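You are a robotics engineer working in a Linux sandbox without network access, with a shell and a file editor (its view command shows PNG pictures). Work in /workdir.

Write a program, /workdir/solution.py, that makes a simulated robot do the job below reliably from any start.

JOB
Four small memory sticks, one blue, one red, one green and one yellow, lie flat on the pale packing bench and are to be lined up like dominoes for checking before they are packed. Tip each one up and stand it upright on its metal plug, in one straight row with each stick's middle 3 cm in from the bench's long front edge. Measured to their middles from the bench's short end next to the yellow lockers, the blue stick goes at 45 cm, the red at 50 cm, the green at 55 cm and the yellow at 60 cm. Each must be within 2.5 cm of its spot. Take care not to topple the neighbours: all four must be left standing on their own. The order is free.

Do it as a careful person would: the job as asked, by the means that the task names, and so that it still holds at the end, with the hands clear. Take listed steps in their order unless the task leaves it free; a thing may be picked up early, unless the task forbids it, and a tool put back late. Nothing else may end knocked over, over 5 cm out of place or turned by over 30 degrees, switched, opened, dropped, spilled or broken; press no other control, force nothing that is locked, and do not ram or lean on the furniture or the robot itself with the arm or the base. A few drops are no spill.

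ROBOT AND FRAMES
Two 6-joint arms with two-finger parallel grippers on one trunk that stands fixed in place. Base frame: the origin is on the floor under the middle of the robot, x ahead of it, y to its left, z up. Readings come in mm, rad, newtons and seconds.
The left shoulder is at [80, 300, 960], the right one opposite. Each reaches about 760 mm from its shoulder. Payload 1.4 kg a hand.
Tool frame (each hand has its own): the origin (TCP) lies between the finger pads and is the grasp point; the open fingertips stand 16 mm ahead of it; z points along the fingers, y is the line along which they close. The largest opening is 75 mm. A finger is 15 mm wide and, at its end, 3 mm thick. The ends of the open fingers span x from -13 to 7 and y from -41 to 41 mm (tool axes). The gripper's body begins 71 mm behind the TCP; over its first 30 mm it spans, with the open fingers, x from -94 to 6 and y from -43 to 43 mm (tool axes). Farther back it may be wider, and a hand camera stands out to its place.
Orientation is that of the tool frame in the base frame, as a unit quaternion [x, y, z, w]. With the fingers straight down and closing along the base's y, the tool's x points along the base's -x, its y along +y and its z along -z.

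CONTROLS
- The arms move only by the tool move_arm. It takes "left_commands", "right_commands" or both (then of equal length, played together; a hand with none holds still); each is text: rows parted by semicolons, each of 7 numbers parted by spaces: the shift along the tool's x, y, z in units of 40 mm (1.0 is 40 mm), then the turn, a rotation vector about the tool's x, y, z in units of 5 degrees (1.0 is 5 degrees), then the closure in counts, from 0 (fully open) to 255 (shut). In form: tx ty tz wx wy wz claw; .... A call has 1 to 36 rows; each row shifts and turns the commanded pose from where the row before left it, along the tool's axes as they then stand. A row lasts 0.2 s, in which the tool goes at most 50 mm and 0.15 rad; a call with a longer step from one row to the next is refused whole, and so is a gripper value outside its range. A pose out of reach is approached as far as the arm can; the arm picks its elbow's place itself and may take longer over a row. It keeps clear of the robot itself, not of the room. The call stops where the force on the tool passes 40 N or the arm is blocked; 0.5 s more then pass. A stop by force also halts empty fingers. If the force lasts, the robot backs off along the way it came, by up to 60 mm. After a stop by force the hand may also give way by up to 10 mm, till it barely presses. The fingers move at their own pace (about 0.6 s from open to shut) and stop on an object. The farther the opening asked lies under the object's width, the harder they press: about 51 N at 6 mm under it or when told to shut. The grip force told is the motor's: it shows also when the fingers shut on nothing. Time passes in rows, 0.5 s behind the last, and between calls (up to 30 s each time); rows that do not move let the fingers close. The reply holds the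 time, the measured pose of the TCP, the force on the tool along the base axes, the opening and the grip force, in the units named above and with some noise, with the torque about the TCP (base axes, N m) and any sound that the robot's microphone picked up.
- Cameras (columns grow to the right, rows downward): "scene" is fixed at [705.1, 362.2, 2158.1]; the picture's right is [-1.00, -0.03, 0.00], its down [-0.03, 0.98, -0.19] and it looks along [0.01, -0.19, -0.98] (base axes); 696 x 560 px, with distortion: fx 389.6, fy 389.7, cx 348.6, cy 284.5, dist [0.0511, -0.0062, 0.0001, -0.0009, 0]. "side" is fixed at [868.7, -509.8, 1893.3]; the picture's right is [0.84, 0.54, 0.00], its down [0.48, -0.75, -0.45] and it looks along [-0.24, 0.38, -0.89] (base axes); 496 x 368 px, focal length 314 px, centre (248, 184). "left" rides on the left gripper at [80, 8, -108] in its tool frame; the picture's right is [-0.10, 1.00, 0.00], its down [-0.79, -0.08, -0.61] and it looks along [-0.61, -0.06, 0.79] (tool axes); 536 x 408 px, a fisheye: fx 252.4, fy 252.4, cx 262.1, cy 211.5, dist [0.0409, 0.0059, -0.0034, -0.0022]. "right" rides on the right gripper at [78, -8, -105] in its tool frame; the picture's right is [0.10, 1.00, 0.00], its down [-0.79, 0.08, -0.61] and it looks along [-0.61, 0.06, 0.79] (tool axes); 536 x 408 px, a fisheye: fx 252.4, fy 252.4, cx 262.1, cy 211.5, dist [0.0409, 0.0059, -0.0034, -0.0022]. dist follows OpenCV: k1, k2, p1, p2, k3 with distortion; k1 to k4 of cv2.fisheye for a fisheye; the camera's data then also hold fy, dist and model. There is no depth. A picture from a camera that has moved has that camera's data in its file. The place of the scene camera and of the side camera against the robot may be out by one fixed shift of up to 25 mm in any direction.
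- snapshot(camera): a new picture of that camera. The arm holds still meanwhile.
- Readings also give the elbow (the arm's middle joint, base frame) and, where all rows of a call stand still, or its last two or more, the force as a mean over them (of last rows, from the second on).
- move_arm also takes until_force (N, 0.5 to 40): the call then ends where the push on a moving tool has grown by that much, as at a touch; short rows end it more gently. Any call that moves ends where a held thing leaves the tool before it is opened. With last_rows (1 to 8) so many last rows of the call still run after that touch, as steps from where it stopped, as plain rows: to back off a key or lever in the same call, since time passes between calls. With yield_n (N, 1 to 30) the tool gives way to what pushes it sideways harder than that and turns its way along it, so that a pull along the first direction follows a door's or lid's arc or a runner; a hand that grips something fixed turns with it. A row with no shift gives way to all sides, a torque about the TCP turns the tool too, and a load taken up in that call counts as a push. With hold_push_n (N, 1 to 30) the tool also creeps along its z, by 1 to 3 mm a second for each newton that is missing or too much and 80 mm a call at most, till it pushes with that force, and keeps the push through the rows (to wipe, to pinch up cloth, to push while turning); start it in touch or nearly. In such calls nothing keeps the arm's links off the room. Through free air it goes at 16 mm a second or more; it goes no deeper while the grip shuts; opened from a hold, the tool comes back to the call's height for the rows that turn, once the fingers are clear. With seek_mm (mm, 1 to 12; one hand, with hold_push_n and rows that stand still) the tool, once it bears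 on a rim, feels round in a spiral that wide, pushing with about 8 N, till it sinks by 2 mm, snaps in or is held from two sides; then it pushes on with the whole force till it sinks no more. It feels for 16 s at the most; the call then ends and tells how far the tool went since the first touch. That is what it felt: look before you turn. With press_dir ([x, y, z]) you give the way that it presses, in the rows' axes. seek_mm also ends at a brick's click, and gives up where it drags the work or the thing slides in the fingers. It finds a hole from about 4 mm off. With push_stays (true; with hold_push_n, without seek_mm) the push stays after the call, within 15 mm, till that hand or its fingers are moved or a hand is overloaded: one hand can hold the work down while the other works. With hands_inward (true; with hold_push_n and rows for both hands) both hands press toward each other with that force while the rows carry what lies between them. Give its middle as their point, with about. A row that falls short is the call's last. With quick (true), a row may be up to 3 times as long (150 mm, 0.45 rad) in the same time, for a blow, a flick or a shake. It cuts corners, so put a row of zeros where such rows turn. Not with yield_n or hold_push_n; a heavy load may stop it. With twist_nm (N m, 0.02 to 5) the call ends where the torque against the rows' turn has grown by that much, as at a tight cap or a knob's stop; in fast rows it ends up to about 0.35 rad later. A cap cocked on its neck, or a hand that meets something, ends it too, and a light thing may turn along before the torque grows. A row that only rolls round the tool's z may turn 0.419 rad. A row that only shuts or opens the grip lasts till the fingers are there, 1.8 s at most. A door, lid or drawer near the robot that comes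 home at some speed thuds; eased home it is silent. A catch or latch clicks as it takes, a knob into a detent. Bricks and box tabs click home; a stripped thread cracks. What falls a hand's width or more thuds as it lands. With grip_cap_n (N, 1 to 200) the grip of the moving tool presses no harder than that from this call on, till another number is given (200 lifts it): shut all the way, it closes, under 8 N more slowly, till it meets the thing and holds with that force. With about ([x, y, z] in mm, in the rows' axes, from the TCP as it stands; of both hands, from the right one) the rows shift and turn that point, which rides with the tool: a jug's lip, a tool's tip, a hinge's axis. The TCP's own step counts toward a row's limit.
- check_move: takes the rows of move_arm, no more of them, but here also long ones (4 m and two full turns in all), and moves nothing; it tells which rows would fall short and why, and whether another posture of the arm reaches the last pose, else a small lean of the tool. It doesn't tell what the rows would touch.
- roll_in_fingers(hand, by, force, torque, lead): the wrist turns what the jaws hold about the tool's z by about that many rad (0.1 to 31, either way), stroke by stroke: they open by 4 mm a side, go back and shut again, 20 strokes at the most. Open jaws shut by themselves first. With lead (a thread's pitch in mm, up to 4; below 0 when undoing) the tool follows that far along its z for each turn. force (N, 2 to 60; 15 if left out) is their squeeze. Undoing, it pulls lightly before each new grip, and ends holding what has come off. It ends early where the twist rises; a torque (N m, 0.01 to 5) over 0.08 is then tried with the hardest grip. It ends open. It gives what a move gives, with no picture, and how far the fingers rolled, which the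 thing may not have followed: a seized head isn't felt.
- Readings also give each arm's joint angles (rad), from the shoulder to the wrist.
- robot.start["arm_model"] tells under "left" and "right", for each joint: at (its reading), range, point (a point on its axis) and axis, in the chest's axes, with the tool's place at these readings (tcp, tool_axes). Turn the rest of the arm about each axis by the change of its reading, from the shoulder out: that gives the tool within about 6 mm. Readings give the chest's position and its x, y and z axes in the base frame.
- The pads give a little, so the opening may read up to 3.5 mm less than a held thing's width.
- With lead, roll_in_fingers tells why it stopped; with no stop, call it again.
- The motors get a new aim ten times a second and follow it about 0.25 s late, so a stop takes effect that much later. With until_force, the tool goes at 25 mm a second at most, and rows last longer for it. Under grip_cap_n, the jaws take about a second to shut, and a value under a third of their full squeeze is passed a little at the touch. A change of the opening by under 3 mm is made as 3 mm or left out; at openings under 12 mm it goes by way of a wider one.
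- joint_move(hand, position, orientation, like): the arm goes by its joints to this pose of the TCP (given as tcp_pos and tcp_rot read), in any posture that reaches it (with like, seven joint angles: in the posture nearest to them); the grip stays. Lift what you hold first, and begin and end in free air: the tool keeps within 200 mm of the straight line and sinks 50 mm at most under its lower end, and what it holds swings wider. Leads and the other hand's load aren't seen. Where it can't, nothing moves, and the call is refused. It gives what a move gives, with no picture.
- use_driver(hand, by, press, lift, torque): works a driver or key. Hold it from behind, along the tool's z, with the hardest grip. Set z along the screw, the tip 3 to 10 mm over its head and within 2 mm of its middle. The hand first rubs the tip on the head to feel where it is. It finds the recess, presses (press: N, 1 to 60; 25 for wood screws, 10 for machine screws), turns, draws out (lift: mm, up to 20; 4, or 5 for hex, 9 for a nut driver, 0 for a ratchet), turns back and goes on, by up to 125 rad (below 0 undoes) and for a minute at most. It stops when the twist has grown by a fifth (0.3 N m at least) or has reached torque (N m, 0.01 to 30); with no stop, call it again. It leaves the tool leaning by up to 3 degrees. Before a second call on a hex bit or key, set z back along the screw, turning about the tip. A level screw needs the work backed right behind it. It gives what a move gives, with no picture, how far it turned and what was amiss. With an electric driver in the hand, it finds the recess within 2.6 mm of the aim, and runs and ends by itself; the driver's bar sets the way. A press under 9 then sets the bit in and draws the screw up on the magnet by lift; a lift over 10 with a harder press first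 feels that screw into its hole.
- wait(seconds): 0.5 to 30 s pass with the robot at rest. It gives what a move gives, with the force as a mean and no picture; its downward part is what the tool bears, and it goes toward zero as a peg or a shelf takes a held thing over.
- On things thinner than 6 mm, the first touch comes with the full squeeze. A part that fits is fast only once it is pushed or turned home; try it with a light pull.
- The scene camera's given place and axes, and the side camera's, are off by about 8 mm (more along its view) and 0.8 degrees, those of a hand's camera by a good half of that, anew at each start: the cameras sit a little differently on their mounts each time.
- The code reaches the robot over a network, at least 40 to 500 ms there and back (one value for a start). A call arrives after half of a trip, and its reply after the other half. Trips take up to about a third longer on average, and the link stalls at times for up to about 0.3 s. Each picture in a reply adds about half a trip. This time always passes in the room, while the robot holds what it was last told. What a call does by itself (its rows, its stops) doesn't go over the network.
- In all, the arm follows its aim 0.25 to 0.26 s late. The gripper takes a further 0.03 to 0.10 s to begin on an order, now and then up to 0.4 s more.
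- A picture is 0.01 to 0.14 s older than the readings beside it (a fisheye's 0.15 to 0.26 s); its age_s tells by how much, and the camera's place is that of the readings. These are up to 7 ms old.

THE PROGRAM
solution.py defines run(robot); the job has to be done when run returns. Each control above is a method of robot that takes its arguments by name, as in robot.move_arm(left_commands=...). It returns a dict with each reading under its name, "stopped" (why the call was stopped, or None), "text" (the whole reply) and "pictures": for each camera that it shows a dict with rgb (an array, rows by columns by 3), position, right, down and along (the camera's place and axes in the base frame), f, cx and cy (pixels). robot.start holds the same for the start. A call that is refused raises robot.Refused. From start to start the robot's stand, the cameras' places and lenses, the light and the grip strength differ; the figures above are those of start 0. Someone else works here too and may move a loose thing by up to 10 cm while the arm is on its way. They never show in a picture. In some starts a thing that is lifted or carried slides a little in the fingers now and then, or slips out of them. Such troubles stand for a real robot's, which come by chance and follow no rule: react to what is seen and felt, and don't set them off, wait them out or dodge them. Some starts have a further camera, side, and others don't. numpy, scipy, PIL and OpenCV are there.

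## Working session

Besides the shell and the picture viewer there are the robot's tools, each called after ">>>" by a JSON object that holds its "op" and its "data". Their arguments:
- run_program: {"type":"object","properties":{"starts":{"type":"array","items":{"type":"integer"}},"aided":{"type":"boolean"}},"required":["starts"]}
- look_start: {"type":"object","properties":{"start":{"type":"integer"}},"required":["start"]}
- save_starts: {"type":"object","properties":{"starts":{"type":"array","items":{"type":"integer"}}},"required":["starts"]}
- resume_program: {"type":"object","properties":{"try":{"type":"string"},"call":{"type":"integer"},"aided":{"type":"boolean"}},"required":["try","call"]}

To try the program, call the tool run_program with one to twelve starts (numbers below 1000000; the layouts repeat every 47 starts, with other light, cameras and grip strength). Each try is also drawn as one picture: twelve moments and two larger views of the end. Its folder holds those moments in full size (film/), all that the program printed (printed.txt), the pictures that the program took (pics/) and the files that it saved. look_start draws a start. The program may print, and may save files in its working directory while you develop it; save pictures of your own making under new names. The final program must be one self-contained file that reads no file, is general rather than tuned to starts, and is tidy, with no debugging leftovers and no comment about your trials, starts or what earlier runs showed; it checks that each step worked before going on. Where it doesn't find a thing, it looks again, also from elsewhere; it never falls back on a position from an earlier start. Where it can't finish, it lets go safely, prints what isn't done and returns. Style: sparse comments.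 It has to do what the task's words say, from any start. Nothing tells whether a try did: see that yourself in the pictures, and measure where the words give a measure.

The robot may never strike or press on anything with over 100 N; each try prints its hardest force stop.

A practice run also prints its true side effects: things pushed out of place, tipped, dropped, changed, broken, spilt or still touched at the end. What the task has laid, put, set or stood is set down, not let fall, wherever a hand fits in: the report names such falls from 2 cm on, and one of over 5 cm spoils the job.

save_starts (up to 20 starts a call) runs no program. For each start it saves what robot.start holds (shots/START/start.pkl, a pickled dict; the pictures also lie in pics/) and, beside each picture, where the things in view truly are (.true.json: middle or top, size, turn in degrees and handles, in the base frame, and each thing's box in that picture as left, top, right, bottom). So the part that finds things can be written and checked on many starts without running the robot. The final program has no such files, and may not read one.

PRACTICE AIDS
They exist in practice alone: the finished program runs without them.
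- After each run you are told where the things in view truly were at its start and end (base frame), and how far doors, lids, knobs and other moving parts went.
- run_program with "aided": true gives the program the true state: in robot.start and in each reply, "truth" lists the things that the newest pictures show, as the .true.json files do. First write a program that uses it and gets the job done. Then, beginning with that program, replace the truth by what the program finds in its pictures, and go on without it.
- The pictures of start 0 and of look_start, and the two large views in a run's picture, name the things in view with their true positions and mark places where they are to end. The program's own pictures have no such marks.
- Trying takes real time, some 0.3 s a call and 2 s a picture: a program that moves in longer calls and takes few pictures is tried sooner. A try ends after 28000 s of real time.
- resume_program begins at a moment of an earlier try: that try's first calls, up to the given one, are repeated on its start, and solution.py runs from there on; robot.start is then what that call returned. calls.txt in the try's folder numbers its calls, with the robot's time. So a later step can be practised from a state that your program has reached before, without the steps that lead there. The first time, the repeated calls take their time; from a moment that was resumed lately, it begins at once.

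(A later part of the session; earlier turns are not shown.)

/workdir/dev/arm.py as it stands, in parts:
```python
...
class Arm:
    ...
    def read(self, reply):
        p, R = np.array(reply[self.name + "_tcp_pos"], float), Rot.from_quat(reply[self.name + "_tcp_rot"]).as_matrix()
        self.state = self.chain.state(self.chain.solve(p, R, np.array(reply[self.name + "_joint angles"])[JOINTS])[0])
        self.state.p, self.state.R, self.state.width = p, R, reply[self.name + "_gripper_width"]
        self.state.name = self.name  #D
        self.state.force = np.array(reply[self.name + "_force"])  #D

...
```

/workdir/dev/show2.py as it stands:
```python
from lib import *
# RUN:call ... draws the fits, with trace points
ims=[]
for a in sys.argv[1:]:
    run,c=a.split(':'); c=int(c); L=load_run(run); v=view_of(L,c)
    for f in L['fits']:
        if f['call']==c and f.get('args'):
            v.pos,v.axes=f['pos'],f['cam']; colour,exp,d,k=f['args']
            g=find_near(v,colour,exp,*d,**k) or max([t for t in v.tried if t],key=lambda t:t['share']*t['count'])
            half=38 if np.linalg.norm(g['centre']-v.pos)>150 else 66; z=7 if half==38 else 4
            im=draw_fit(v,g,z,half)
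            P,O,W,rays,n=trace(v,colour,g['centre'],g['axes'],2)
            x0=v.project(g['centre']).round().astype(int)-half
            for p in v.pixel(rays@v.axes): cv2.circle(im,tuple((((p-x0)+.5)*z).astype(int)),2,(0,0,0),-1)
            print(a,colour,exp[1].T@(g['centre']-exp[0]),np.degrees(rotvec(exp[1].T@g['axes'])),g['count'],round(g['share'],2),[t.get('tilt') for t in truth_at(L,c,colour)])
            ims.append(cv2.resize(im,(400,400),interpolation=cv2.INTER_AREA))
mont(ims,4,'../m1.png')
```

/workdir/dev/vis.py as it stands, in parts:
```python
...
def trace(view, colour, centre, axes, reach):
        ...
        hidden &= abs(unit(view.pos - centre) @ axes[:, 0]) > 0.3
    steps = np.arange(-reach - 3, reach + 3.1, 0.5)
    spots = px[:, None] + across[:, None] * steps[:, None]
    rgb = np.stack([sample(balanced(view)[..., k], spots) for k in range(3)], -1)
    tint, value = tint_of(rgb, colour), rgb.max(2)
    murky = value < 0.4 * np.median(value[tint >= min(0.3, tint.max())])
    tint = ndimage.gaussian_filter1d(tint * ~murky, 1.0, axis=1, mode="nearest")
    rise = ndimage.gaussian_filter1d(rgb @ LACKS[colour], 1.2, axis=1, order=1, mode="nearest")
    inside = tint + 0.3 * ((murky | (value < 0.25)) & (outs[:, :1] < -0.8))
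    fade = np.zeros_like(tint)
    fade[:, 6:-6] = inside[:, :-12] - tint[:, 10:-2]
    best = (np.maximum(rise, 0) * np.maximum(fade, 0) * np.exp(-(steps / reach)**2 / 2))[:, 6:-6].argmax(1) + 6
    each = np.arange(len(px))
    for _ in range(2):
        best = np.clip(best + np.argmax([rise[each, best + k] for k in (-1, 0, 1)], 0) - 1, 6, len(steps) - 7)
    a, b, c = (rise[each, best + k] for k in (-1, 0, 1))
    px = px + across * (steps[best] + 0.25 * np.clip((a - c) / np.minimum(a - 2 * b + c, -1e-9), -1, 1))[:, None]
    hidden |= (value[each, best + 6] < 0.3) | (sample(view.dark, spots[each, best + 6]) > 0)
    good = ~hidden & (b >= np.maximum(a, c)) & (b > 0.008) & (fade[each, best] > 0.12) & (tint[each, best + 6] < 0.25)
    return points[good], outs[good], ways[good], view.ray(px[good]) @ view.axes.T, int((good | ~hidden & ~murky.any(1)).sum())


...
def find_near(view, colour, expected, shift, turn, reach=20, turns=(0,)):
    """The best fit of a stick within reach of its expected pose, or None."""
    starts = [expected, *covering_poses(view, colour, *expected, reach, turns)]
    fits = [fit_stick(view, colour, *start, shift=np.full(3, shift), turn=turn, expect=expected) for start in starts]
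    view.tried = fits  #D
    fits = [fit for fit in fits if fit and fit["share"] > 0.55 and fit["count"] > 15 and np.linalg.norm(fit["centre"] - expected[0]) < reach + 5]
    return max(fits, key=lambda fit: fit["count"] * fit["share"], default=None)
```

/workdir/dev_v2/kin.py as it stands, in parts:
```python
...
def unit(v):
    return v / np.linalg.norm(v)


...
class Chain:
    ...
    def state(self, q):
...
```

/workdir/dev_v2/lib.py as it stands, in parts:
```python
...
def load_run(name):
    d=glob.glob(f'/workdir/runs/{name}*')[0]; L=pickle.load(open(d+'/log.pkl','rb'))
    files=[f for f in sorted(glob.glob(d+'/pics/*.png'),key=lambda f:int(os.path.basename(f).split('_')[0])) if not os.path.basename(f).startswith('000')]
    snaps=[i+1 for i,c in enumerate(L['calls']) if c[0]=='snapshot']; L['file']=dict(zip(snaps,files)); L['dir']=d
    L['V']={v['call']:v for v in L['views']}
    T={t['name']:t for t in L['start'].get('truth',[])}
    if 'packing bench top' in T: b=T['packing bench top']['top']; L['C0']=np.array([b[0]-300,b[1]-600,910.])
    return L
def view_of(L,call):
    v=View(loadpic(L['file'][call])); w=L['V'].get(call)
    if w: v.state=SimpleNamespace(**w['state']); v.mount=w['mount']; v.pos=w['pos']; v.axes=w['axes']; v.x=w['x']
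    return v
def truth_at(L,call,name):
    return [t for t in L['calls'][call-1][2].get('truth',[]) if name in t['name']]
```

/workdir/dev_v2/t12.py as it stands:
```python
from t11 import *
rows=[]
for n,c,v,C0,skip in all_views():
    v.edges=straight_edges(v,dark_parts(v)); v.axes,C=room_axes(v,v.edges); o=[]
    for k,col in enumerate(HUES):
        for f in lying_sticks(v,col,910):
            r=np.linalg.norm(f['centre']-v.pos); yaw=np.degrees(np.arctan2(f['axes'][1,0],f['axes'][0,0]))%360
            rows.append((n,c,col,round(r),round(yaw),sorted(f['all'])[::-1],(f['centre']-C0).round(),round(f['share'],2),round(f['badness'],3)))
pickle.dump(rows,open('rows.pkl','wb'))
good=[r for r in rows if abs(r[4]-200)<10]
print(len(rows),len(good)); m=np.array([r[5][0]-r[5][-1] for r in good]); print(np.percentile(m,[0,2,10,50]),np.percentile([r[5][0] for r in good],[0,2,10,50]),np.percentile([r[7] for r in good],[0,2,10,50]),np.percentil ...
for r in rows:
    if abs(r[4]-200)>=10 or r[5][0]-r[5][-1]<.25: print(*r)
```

View /workdir/m1.png

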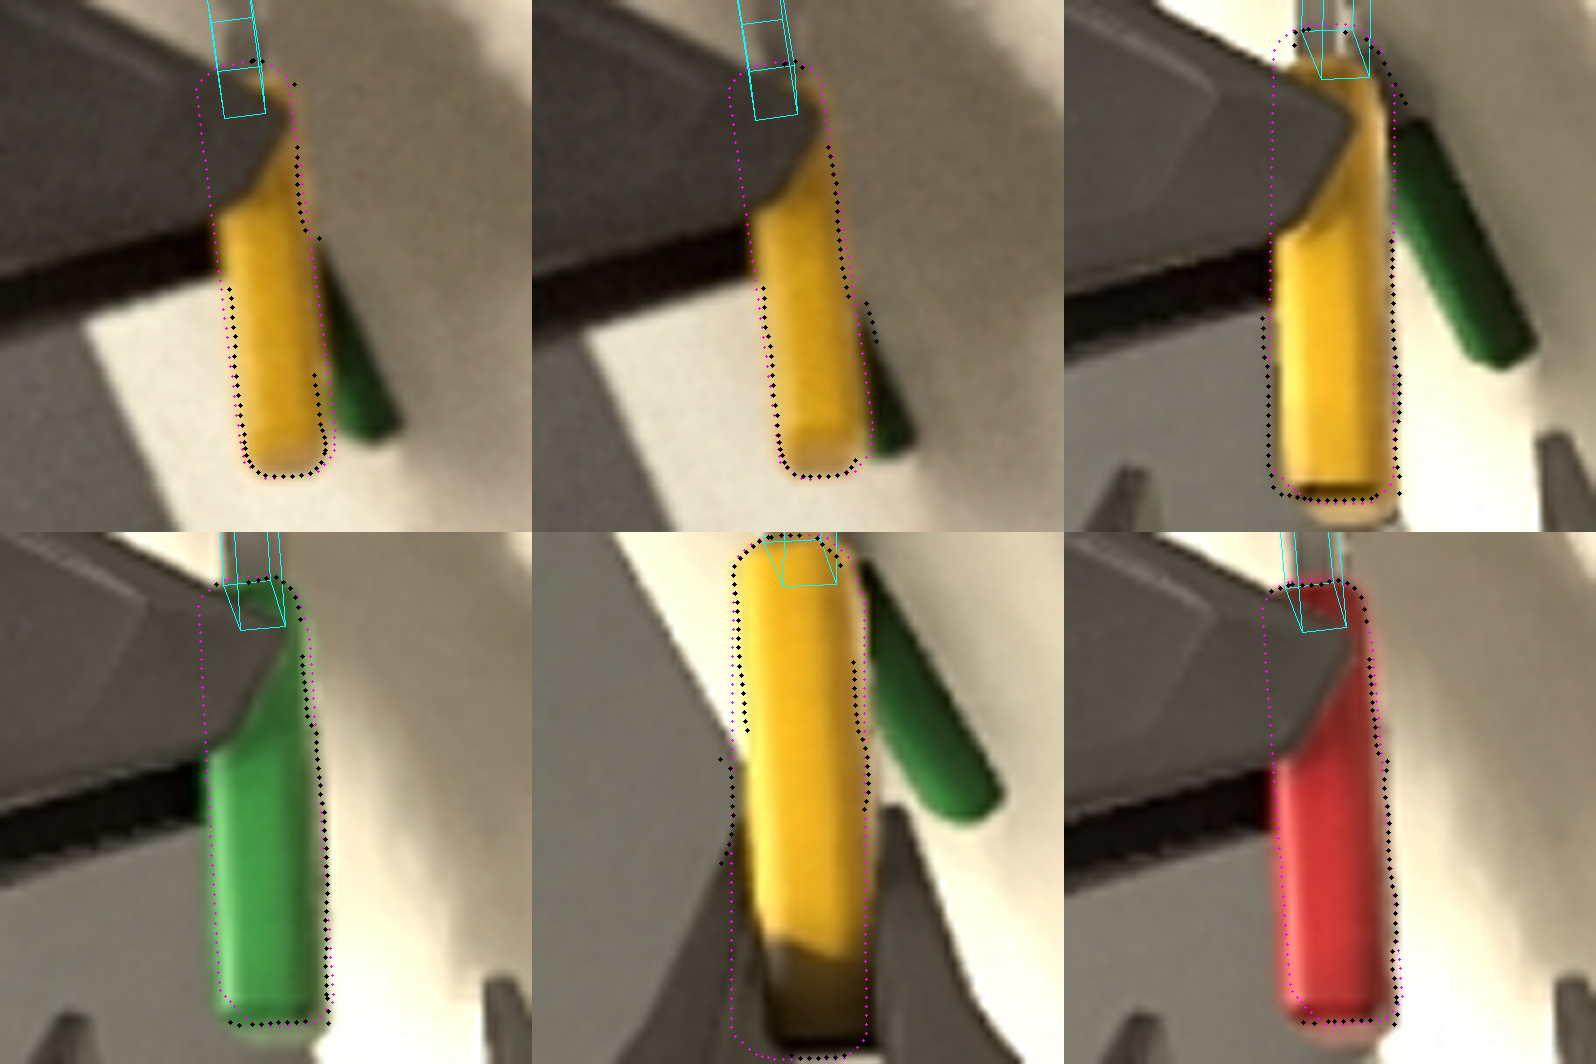

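```bash
cd /workdir/runs; for d in 012_start1 012_start15 012_start14; do ls $d/pics/*.png | wc -l; grep -c snapshot $d/calls.txt; ls $d/pics/*.png | sed 's#.*/##' | tr '\n' ' '; echo; done; head -8 012_start1/calls.txt | cut -c1-150; ls 012_start1; cat 012_start1/pics/005_right.json 2>/dev/null | head -30
```

```text
108
104
000_left.png 000_right.png 000_scene.png 000_side.png 006_right.png 009_right.png 011_right.png 013_right.png 019_left.png 021_left.png 024_left.png 026_left.png 029_left.png 031_right.png 036_right.png 042_right.png 049_right.png 052_left.png 055_left.png 058_left.png 063_left.png 069_left.png 072_left.png 073_right.png 085_left.png 086_right.png 090_left.png 095_right.png 097_right.png 100_right.png 102_right.png 108_right.png 110_right.png 112_right.png 117_right.png 119_right.png 122_right.png 124_left.png 126_left.png 129_left.png 131_left.png 133_left.png 138_left.png 143_left.png 145_left.png 147_left.png 153_left.png 154_right.png 156_right.png 161_left.png 162_right.png 172_left.png 173_right.png 177_left.png 179_left.png 184_right.png 186_right.png 188_right.png 194_right.png 196_right.png 200_right.png 203_left.png 205_left.png 207_left.png 211_left.png 216_left.png 218_left.png 220_left.png 225_left.png 226_right.png 229_right.png 234_left.png 235_right.png 244_left.png 245_right.png 249_left.png 250_right.png 253_left.png 254_right.png 258_left.png 260_right.png 270_left.png 271_right.png 275_left.png 279_right.png 281_right.png 283_right.png 285_right.png 291_right.png 296_right.png 298_left.png 301_left.png 303_left.png 305_left.png 307_left.png 311_left.png 316_left.png 318_left.png 320_left.png 322_left.png 323_right.png 325_right.png 327_right.png 337_left.png 338_right.png 340_right.png 343_left.png 348_left.png 
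142
138
000_left.png 000_right.png 000_scene.png 000_side.png 006_right.png 009_right.png 014_left.png 017_left.png 019_left.png 022_right.png 024_right.png 026_right.png 029_right.png 031_right.png 036_right.png 039_right.png 041_right.png 044_left.png 046_left.png 048_left.png 051_left.png 053_left.png 055_left.png 058_left.png 060_left.png 065_left.png 067_left.png 070_left.png 077_left.png 079_left.png 081_left.png 084_left.png 085_right.png 098_left.png 099_right.png 103_left.png 105_left.png 110_right.png 112_right.png 114_right.png 118_right.png 120_right.png 125_right.png 127_left.png 129_left.png 132_left.png 135_left.png 140_left.png 145_left.png 147_left.png 149_left.png 151_left.png 152_right.png 154_right.png 165_left.png 166_right.png 170_left.png 175_right.png 177_right.png 179_right.png 182_right.png 184_right.png 189_right.png 191_left.png 194_left.png 196_left.png 200_left.png 202_left.png 207_left.png 209_left.png 211_left.png 214_left.png 215_right.png 224_left.png 225_right.png 232_left.png 233_right.png 237_left.png 238_right.png 244_left.png 245_right.png 247_right.png 249_right.png 254_left.png 255_right.png 265_left.png 266_right.png 270_left.png 271_right.png 276_left.png 280_left.png 285_left.png 287_right.png 296_left.png 297_right.png 304_left.png 305_right.png 310_left.png 311_right.png 314_left.png 315_right.png 318_left.png 319_right.png 323_left.png 325_left.png 326_right.png 330_left.png 334_left.png 337_left.png 340_left.png 342_left.png 343_right.png 345_right.png 347_right.png 356_left.png 357_right.png 359_right.png 361_right.png 365_left.png 369_right.png 371_right.png 373_right.png 375_right.png 377_right.png 380_right.png 382_right.png 386_right.png 388_left.png 390_left.png 392_left.png 394_left.png 397_left.png 402_left.png 406_left.png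 408_left.png 409_right.png 412_left.png 413_right.png 423_left.png 424_right.png 427_left.png 432_left.png 
87
83
000_left.png 000_right.png 000_scene.png 000_side.png 006_right.png 009_right.png 014_left.png 016_left.png 019_left.png 021_right.png 024_right.png 026_right.png 031_right.png 033_right.png 036_left.png 039_left.png 044_left.png 049_left.png 051_left.png 056_left.png 062_left.png 065_left.png 067_left.png 069_left.png 070_right.png 083_left.png 084_right.png 088_left.png 093_right.png 095_right.png 098_right.png 100_right.png 102_right.png 104_right.png 109_right.png 112_left.png 114_left.png 116_left.png 118_left.png 120_left.png 125_left.png 127_left.png 132_left.png 134_left.png 136_left.png 138_left.png 139_right.png 151_left.png 152_right.png 155_left.png 160_right.png 162_right.png 164_right.png 166_right.png 169_right.png 173_right.png 175_right.png 177_right.png 180_left.png 185_left.png 187_left.png 192_left.png 196_left.png 199_left.png 201_left.png 202_right.png 204_right.png 214_left.png 215_right.png 218_left.png 223_right.png 225_right.png 227_right.png 231_right.png 234_left.png 236_left.png 238_left.png 242_left.png 247_left.png 249_left.png 251_left.png 253_left.png 254_right.png 263_left.png 264_right.png 267_left.png 272_left.png 
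1 3.7 s move_arm
2 7.5 s move_arm
3 9.1 s move_arm
4 11.3 s wait
5 11.6 s snapshot
6 15.2 s move_arm
7 15.4 s snapshot
8 16.8 s wait
calls.txt
film
film.png
log.pkl
notes.txt
pics
printed.txt
solution.py
```

```bash
cd /workdir/dev; sed -i "s#d=glob.glob(f'/workdir/runs/{name}\*')\[0\]#d=sorted(glob.glob(f'/workdir/runs/{name}*'))[0]#" lib.py; python show2.py 012_start15:193 012_start15:200 012_start15:205 012_start1:201 012_start1:224 012_start10:32 012_start10:123 012_start10:181 012_start13:165 012_start4:112 012_start7:100 012_start12:254
```

```text
012_start15:193 red [-4.66 -5.54 10.97] [ 0.02 -0.02  7.02] 36 0.73 [2]
012_start15:200 red [-2.99 -5.28  5.97] [-0.02  0.01 -7.21] 43 0.8 [7]
012_start15:205 red [-2.31 -4.88  7.73] [ 0.02 -0.    6.48] 43 0.83 [0]
012_start1:201 red [-8.89 -7.22 22.67] [-0.09  0.   -2.43] 27 0.37 [10]
012_start1:224 red [-10.55  -5.16  27.59] [-0.04 -0.01 -9.93] 40 0.62 [1]
012_start10:32 yellow [ -7.51 -28.39  -1.26] [ 0.3  -4.84  0.1 ] 63 0.68 [74]
012_start10:123 green [-5.54 -4.38  4.85] [ 0.02 -0.02 -1.1 ] 30 0.48 [0]
012_start10:181 red [-10.47  -8.17  26.35] [ 0.08 -0.06  2.55] 39 0.66 [1]
012_start13:165 red [-3.19 -2.93  4.92] [-0.04 -0.01 -1.01] 27 0.54 [0]
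012_start4:112 green [-5.87 -1.91  8.99] [-0.04  0.02 -4.26] 37 0.52 [0]
012_start7:100 green [-4.81 -0.56  7.27] [-0.06  0.   -2.74] 31 0.5 [1]
012_start12:254 yellow [  0.09  -2.51 -12.79] [-0.94  0.08 -0.01] 81 1.0 [0]
012_start12:254 green [ 1.09  1.02 -4.1 ] [-1.69  0.38  0.02] 82 1.0 [0]
012_start12:254 red [ 0.66  0.68 -2.53] [ 0.8  -0.01  0.04] 82 1.0 [0]
012_start12:254 blue [ 0.71  2.6  -2.81] [-0.17  0.59  0.03] 68 0.85 [0]
```

View /workdir/m1.png

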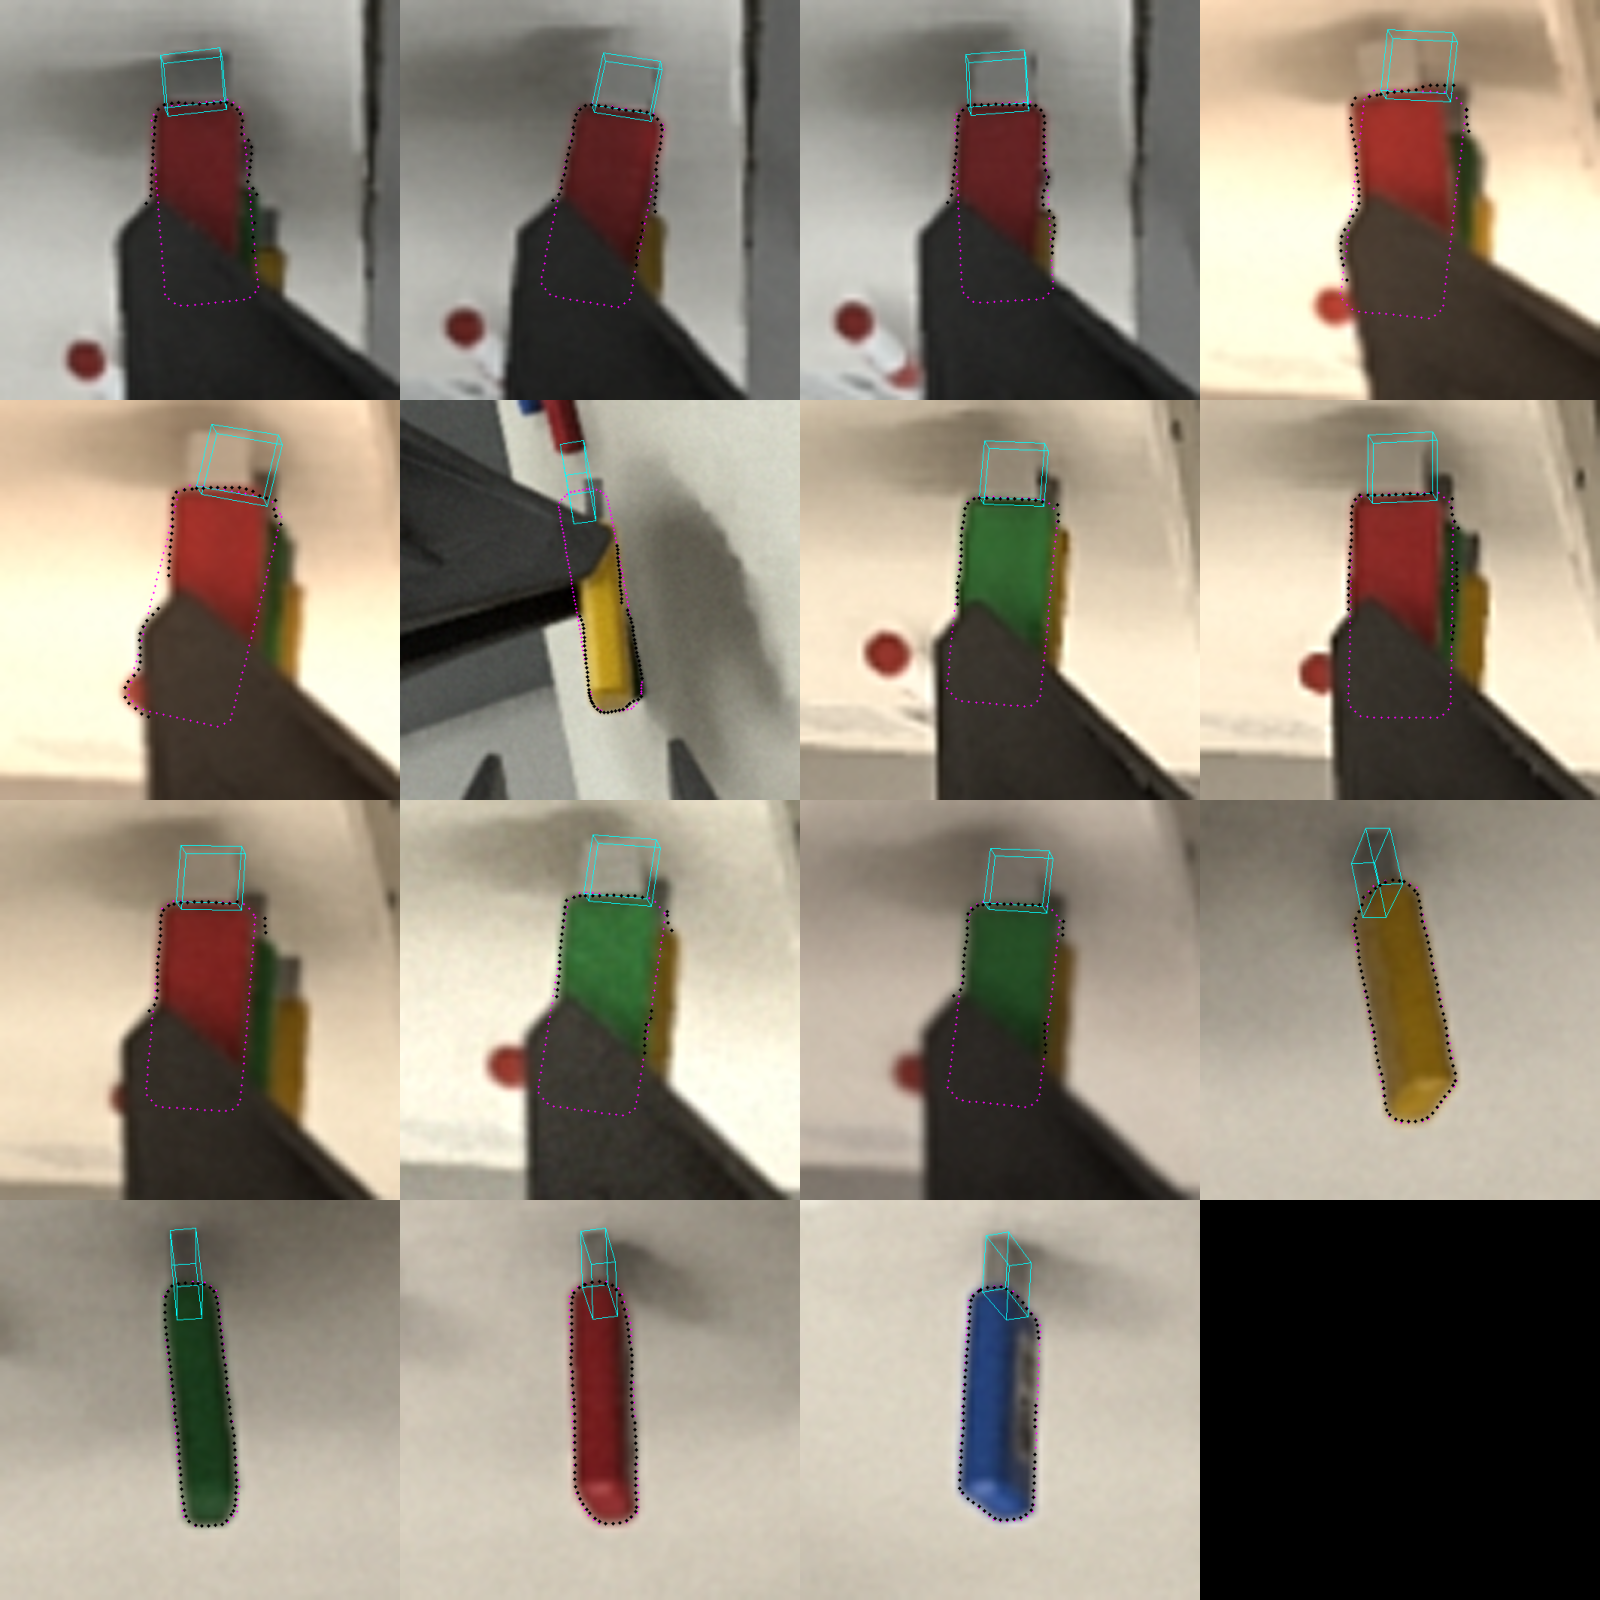

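```bash
cd /workdir/dev; cat > t25.py <<'E'
from lib import *
from multiprocessing import Pool
def one(run):
    cv2.setNumThreads(1)
    L=load_run(run); out=[]
    for f in L['fits']:
        if not f.get('args'): continue
        c=f['call']; v=view_of(L,c); v.pos,v.axes=f['pos'],f['cam']; colour,exp,d,k=f['args']
        g=find_near(v,colour,exp,*d,**k); T=truth_at(L,c,colour)
        kind='lean' if v.state.name=='right' and exp[1][2,0]<-.8 else 'rhold' if v.state.name=='right' else 'hold' if v.state.width<15 else 'stand' if exp[1][2,0]<-.95 else 'over'
        r=dict(run=run,call=c,kind=kind,colour=colour,ok=bool(g))
        if g:
            r.update(share=g['share'],count=g['count'],rng=(g['centre']-exp[0])@unit(exp[0]-v.pos))
            if T: r['tilt']=np.degrees(np.arccos(-g['axes'][2,0]))-T[0].get('tilt',90); r['err']=g['centre']+g['axes'][:,0]*5.9+L['C0']-T[0]['centre']; r['rerr']=r['err']@unit(exp[0]-v.pos)
        out.append(r)
    return out
runs=[os.path.basename(d) for p in sys.argv[1:] for d in sorted(glob.glob(f'/workdir/runs/{p}*'))]
R=sum(Pool(os.cpu_count()).map(one,runs),[])
for kind in ('lean','over','hold','stand','rhold'):
    K=[r for r in R if r['kind']==kind]; G=[r for r in K if r['ok'] and 'tilt' in r]
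    if not G: continue
    P=lambda key,q,a=abs:np.percentile([a(r[key]) for r in G],q).round(2)
    print(kind,len(K),'none',[(r['run'][4:],r['call']) for r in K if not r['ok']],'\n   tilt',P('tilt',[50,90,98,100]),'rng',P('rng',[50,90,98,100]),'rerr',P('rerr',[0,2,50,98,100],float),'share',P('share',[0,2,10,50]))
    print('   worst tilt',[(r['run'][4:],r['call'],round(r['tilt'])) for r in sorted(G,key=lambda r:-abs(r['tilt']))[:5]],'worst rng',[(r['run'][4:],r['call'],round(r['rng'])) for r in sorted(G,key=lambda r:-abs(r['rng']))[:5]])
E
nproc; time python t25.py 012; python - <<'E'
s=open('vis.py').read()
i=s.index('    inside = tint + 0.3'); j=s.index('    each = np.arange(len(px))')
s=s[:i]+'''    vivid = max(0.2, np.percentile(tint.max(1), 80))
    inside = np.maximum(tint / vivid, (murky | (value < 0.25)) & (outs[:, :1] < -0.8))
    fade = np.zeros_like(tint)
    fade[:, 6:-6] = inside[:, :-12] - tint[:, 10:-2] / vivid - 0.4
    best = (np.maximum(rise, 0) * np.maximum(fade, 0) * np.exp(-(steps / reach)**2 / 2))[:, 6:-6].argmax(1) + 6
'''+s[j:]
s=s.replace('(fade[each, best] > 0.12)','(fade[each, best] > 0)')
open('vis.py','w').write(s)
E
python t25.py 012; python t12.py | head -3
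```

```text
2
lean 137 none [('start1', 201), ('start1', 224), ('start10', 123), ('start10', 181), ('start13', 165), ('start4', 112), ('start7', 100)] 
   tilt [0.65 4.57 7.74 9.81] rng [ 5.6  11.48 13.81 23.4 ] rerr [-16.48  -6.71   1.73   9.42  11.31] share [0.55 0.57 0.63 0.79]
   worst tilt [('start1', 195, 10), ('start1', 215, 8), ('start15', 281, 8), ('start4', 191, 8), ('start15', 260, 7)] worst rng [('start10', 171, -23), ('start1', 195, -22), ('start1', 215, -14), ('start1', 129, -13), ('start13', 220, -13)]
over 166 none [('start10', 32)] 
   tilt [0.77 1.23 1.61 1.98] rng [ 1.38  5.49 10.25 17.48] rerr [-18.63 -11.5   -3.65   3.99   8.93] share [0.6  0.69 0.78 0.92]
   worst tilt [('start8', 37, 2), ('start2', 31, 2), ('start2', 92, 2), ('start8', 40, 2), ('start14', 29, 2)] worst rng [('start12', 34, 17), ('start15', 41, -13), ('start7', 31, -13), ('start12', 30, -11), ('start8', 40, 9)]
hold 237 none [] 
   tilt [ 0.46  2.81  7.03 10.05] rng [0.47 1.68 3.36 4.6 ] rerr [-8.68 -7.27  2.08  6.68 10.14] share [0.72 0.8  0.91 0.95]
   worst tilt [('start1', 209, -10), ('start1', 218, -10), ('start1', 200, -8), ('start4', 195, -8), ('start15', 286, -8)] worst rng [('start12', 40, 5), ('start4', 48, -4), ('start9', 41, 4), ('start13', 40, 4), ('start7', 40, -4)]
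stand 96 none [] 
   tilt [0.24 0.49 0.59 0.79] rng [1.46 2.95 5.43 7.65] rerr [-1.61 -1.25  1.39  5.31  5.71] share [0.77 0.78 0.99 1.  ]
   worst tilt [('start2', 262, 1), ('start1', 307, 1), ('start9', 66, 1), ('start12', 254, 1), ('start14', 234, 1)] worst rng [('start9', 245, 8), ('start2', 267, 7), ('start11', 241, -5), ('start2', 182, -5), ('start12', 249, -4)]
lean 137 none [('start10', 123), ('start4', 112), ('start7', 100)] 
   tilt [0.57 3.01 6.27 7.61] rng [ 5.15 10.6  13.13 20.48] rerr [-13.59  -6.44   2.11   9.41  11.44] share [0.57 0.59 0.67 0.82]
   worst tilt [('start4', 191, 8), ('start15', 260, 7), ('start15', 205, 6), ('start15', 366, 6), ('start2', 236, 6)] worst rng [('start10', 171, -20), ('start10', 178, -17), ('start1', 129, -13), ('start15', 366, -13), ('start2', 236, -12)]
over 166 none [('start10', 32), ('start2', 92)] 
   tilt [0.72 1.28 1.61 1.89] rng [ 1.62  5.51 11.44 17.65] rerr [-20.73 -12.81  -3.22   6.7   14.7 ] share [0.59 0.69 0.75 0.88]
   worst tilt [('start14', 29, 2), ('start2', 98, 2), ('start8', 37, 2), ('start8', 42, 2), ('start2', 31, 2)] worst rng [('start12', 34, 18), ('start15', 41, -14), ('start7', 31, -13), ('start2', 31, 12), ('start12', 92, 11)]
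hold 237 none [] 
   tilt [ 0.47  2.8   7.01 10.05] rng [0.46 1.68 3.27 4.6 ] rerr [-8.68 -7.27  2.08  6.68 10.13] share [0.72 0.78 0.9  0.95]
   worst tilt [('start1', 209, -10), ('start1', 218, -10), ('start1', 200, -8), ('start4', 195, -8), ('start15', 286, -8)] worst rng [('start12', 40, 5), ('start4', 48, -4), ('start9', 41, 4), ('start7', 40, -4), ('start13', 40, 4)]
stand 96 none [] 
   tilt [0.24 0.51 0.6  0.79] rng [ 1.57  4.33  8.8  10.22] rerr [-1.61 -1.18  1.62  6.95  8.56] share [0.72 0.76 0.81 1.  ]
   worst tilt [('start2', 262, 1), ('start12', 254, 1), ('start9', 66, 1), ('start14', 234, 1), ('start8', 247, 1)] worst rng [('start9', 245, 10), ('start12', 254, 10), ('start1', 307, 9), ('start2', 267, 8), ('start11', 241, -5)]
219 217
[0.08 0.19 0.41 1.3 ] [0.26 0.27 0.33 1.18] [0.72 0.84 0.93 1.  ] [0.02 0.03 0.05 0.08]
006 11 red 373 266 [0.6, 0.0] [ 87. 855.  35.] 0.84 0.053
real	0m31.753s
user	0m55.504s
sys	0m1.589s
```

```bash
cd /workdir/dev; awk '$1>=19 && $1<=46' ../runs/012_start12/notes.txt | grep -v "travel" | cut -c1-170; python - <<'E'
from lib import *
L=load_run('012_start12')
for c in range(19,47):
    T=truth_at(L,c,'yellow')
    if T and L['calls'][c-1][0]=='snapshot': print(c,np.array(T[0]['centre'])-L['C0'],T[0].get('yaw'),T[0].get('tilt'))
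E
python show2.py 012_start12:30 012_start12:32 012_start12:34 012_start15:41 012_start7:31 012_start2:31 012_start2:92 012_start8:40
```

```text
19    right go [ 43.5 248.4  32.3] miss [-0.2 -0.1  0.8] [ 0.2 -0.1 -0.1] tries 1
20   look right rims [True, True] moved [-0.3  0.1  0. ]
20   yellow lies [ 59.  255.4   5. ] yaw 200.2
20   grasp off [ -0.6  -1.  -14. ]
21    right go [ 44.  249.8  20.2] miss [0.6 0.1 1.9] [ 0.1 -0.5 -0.2] tries 0
22   look right rims [True, True] moved [-0.1  0.1  0.1]
22   yellow lies [ 59.3 256.2   4.7] yaw 200.3
22   grasp off [-0.1 -0.7 -2.4]
23    right go [ 43.4 249.7  17.8] miss [-0.3 -0.7 -0. ] [-0.1  0.1 -0.3] tries 0
24   look right rims [True, True] moved [-0.1  0.1 -0. ]
24   yellow lies [ 59.7 256.    4.8] yaw 200.3
24   grasp off [-1.  -0.3  0.1]
25   width 17.0 held [-8.1  0.  20.3]
26    right go [ 43.  249.5  36.7] miss [-0.5 -1.1 -3.5] [-0.2  0.5 -0.1] tries -1
26 == yellow ['yellow', 'green', 'red', 'blue']
26   meeting [ 60 290  38] [-0.6 -0.6 -0.5] ease 12.4
27    right go [ 47.1 272.8  39.9] miss [ 1.  -0.7 -1.3] [-0.2  0.  -0.3] tries 0
28   look right rims [True, False] moved [-1.5 -0.4 -0.1]
29    left go [ 59.4 345.2  64.9] miss [ 0.1  1.1 -0.1] [ 0.5 -0.1  0.4] tries -1
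30   look left rims [True, True] moved [-0.7  2.3 -0.6]
30   yellow near: (array([ -2.4, -10.3,  -0.7]), array([ 1.3, -1.6, -0. ]), 70, 0.96) [0.96, 0.96, 0.93, 0.93, 0.96]
30   grasp off [ 4.7  0.1 41.6]
31    left go [ 57.6 328.1  53.8] miss [-0.8  0.2 -0.8] [0.1 0.1 0.3] tries 0
32   look left rims [True, True] moved [ 0.3 -0.2  0.1]
32   yellow near: (array([ 2.2, -8.5, -0.5]), array([-0.7,  0.5, -0. ]), 67, 0.77) [0.77, 0.76]
32   grasp off [ 6.6 -0.1 16.7]
33    left go [ 53.6 299.9  44.9] miss [-1.4  0.1 -0.1] [-0.   0.3 -0.1] tries 0
34   look left rims [True, True] moved [-0.  -0.  -0.1]
34   yellow near: (array([ 0.5, 17.7,  0.9]), array([ 0.1,  0.5, -0.3]), 91, 0.93) [0.91, 0.93]
34   grasp off [-12.6  -1.   14.1]
35    left go [ 67.4 287.6  44.4] miss [-0.3  0.2  0.3] [-0.  -0.2  0.2] tries 0
36   look left rims [True, True] moved [-0.2  0.1 -0.3]
36   yellow near: (array([ 0.2, -3. ,  0.8]), array([-2. , -0.1,  0.3]), 98, 0.92) [0.92, 0.92]
36   grasp off [ 1.7 -0.8 -1.9]
37   width 8.2 held [11.5  0.  11. ]
39    right go [ 17.6 231.7  66.9] miss [ 1.2 -0.3 -0.7] [ 0.1 -0.1 -0.1] tries -1
39 == yellow ['yellow', 'green', 'red', 'blue']
40   look left rims [True, True] moved [-0.   0.  -0.1]
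40   yellow near: (array([0.1, 4.6, 0.9]), array([ 0.8, -0.4,  0.2]), 75, 0.85) [0.85, 0.85]
40   held [-15.9  -5.6   0. ] width 8.2
41    right go [ 28.5 189.6 108. ] miss [-1.6 -0.4 -1.9] [-0.1  0.4 -0.2] tries -1
43    left go [ 38.1 600.   61.8] miss [-1.3 -0.  -1.9] [-0.1  0.1  0.1] tries -1
44    right go [ 18.9 469.7 120.6] miss [-1.1 -0.4  0.7] [-0.2  0.3  0.1] tries -1
45   look left rims [True, False] moved [0.1 0.  0.1]
45   yellow near: (array([0.5, 1.2, 0.6]), array([ 0.3, -0.1, -0. ]), 84, 0.95) [0.95, 0.95]
45   held [-16.4  -6.8   0. ] width 8.2
46    left go [ 24.1 599.7  55.8] miss [ 0.9 -0.3 -0.4] [-0.   0.3 -0.2] tries 0
20 [ 54. 249.   4.] 110.0 90
22 [ 54. 249.   4.] 110.0 90
24 [ 54. 249.   4.] 110.0 90
28 [ 56. 282.  35.] 139.0 62
30 [ 56. 282.  35.] 139.0 62
32 [ 56. 282.  35.] 139.0 62
34 [ 56. 282.  35.] 139.0 62
36 [ 56. 282.  35.] 139.0 62
40 [ 56. 281.  35.] 138.0 62
45 [ 39. 606.  44.] -180.0 0
012_start12:30 yellow [ 0.79  4.6  -0.23] [ 0.03 -0.95  0.02] 67 0.97 [62]
012_start12:32 yellow [  1.95 -10.63  -0.62] [-0.46  0.5  -0.05] 65 0.75 [62]
012_start12:34 yellow [ 0.46 17.86  0.92] [ 0.1   0.64 -0.3 ] 88 0.9 [62]
012_start15:41 yellow [ -1.51 -13.89   0.47] [-1.21  0.8  -0.09] 70 0.8 [62]
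012_start7:31 yellow [ -7.74 -11.32  -1.96] [-0.27 -0.78  0.08] 72 0.91 [74]
012_start2:31 yellow [ 6.06 10.27 -0.08] [ 0.16 -2.47  0.  ] 63 1.0 [63]
012_start2:92 green [ 4.09 -1.1   2.49] [-0.59 -0.71 -0.24] 51 0.55 [62]
012_start8:40 yellow [1.31 9.86 0.25] [0.31 0.49 0.03] 63 0.72 [62]
```

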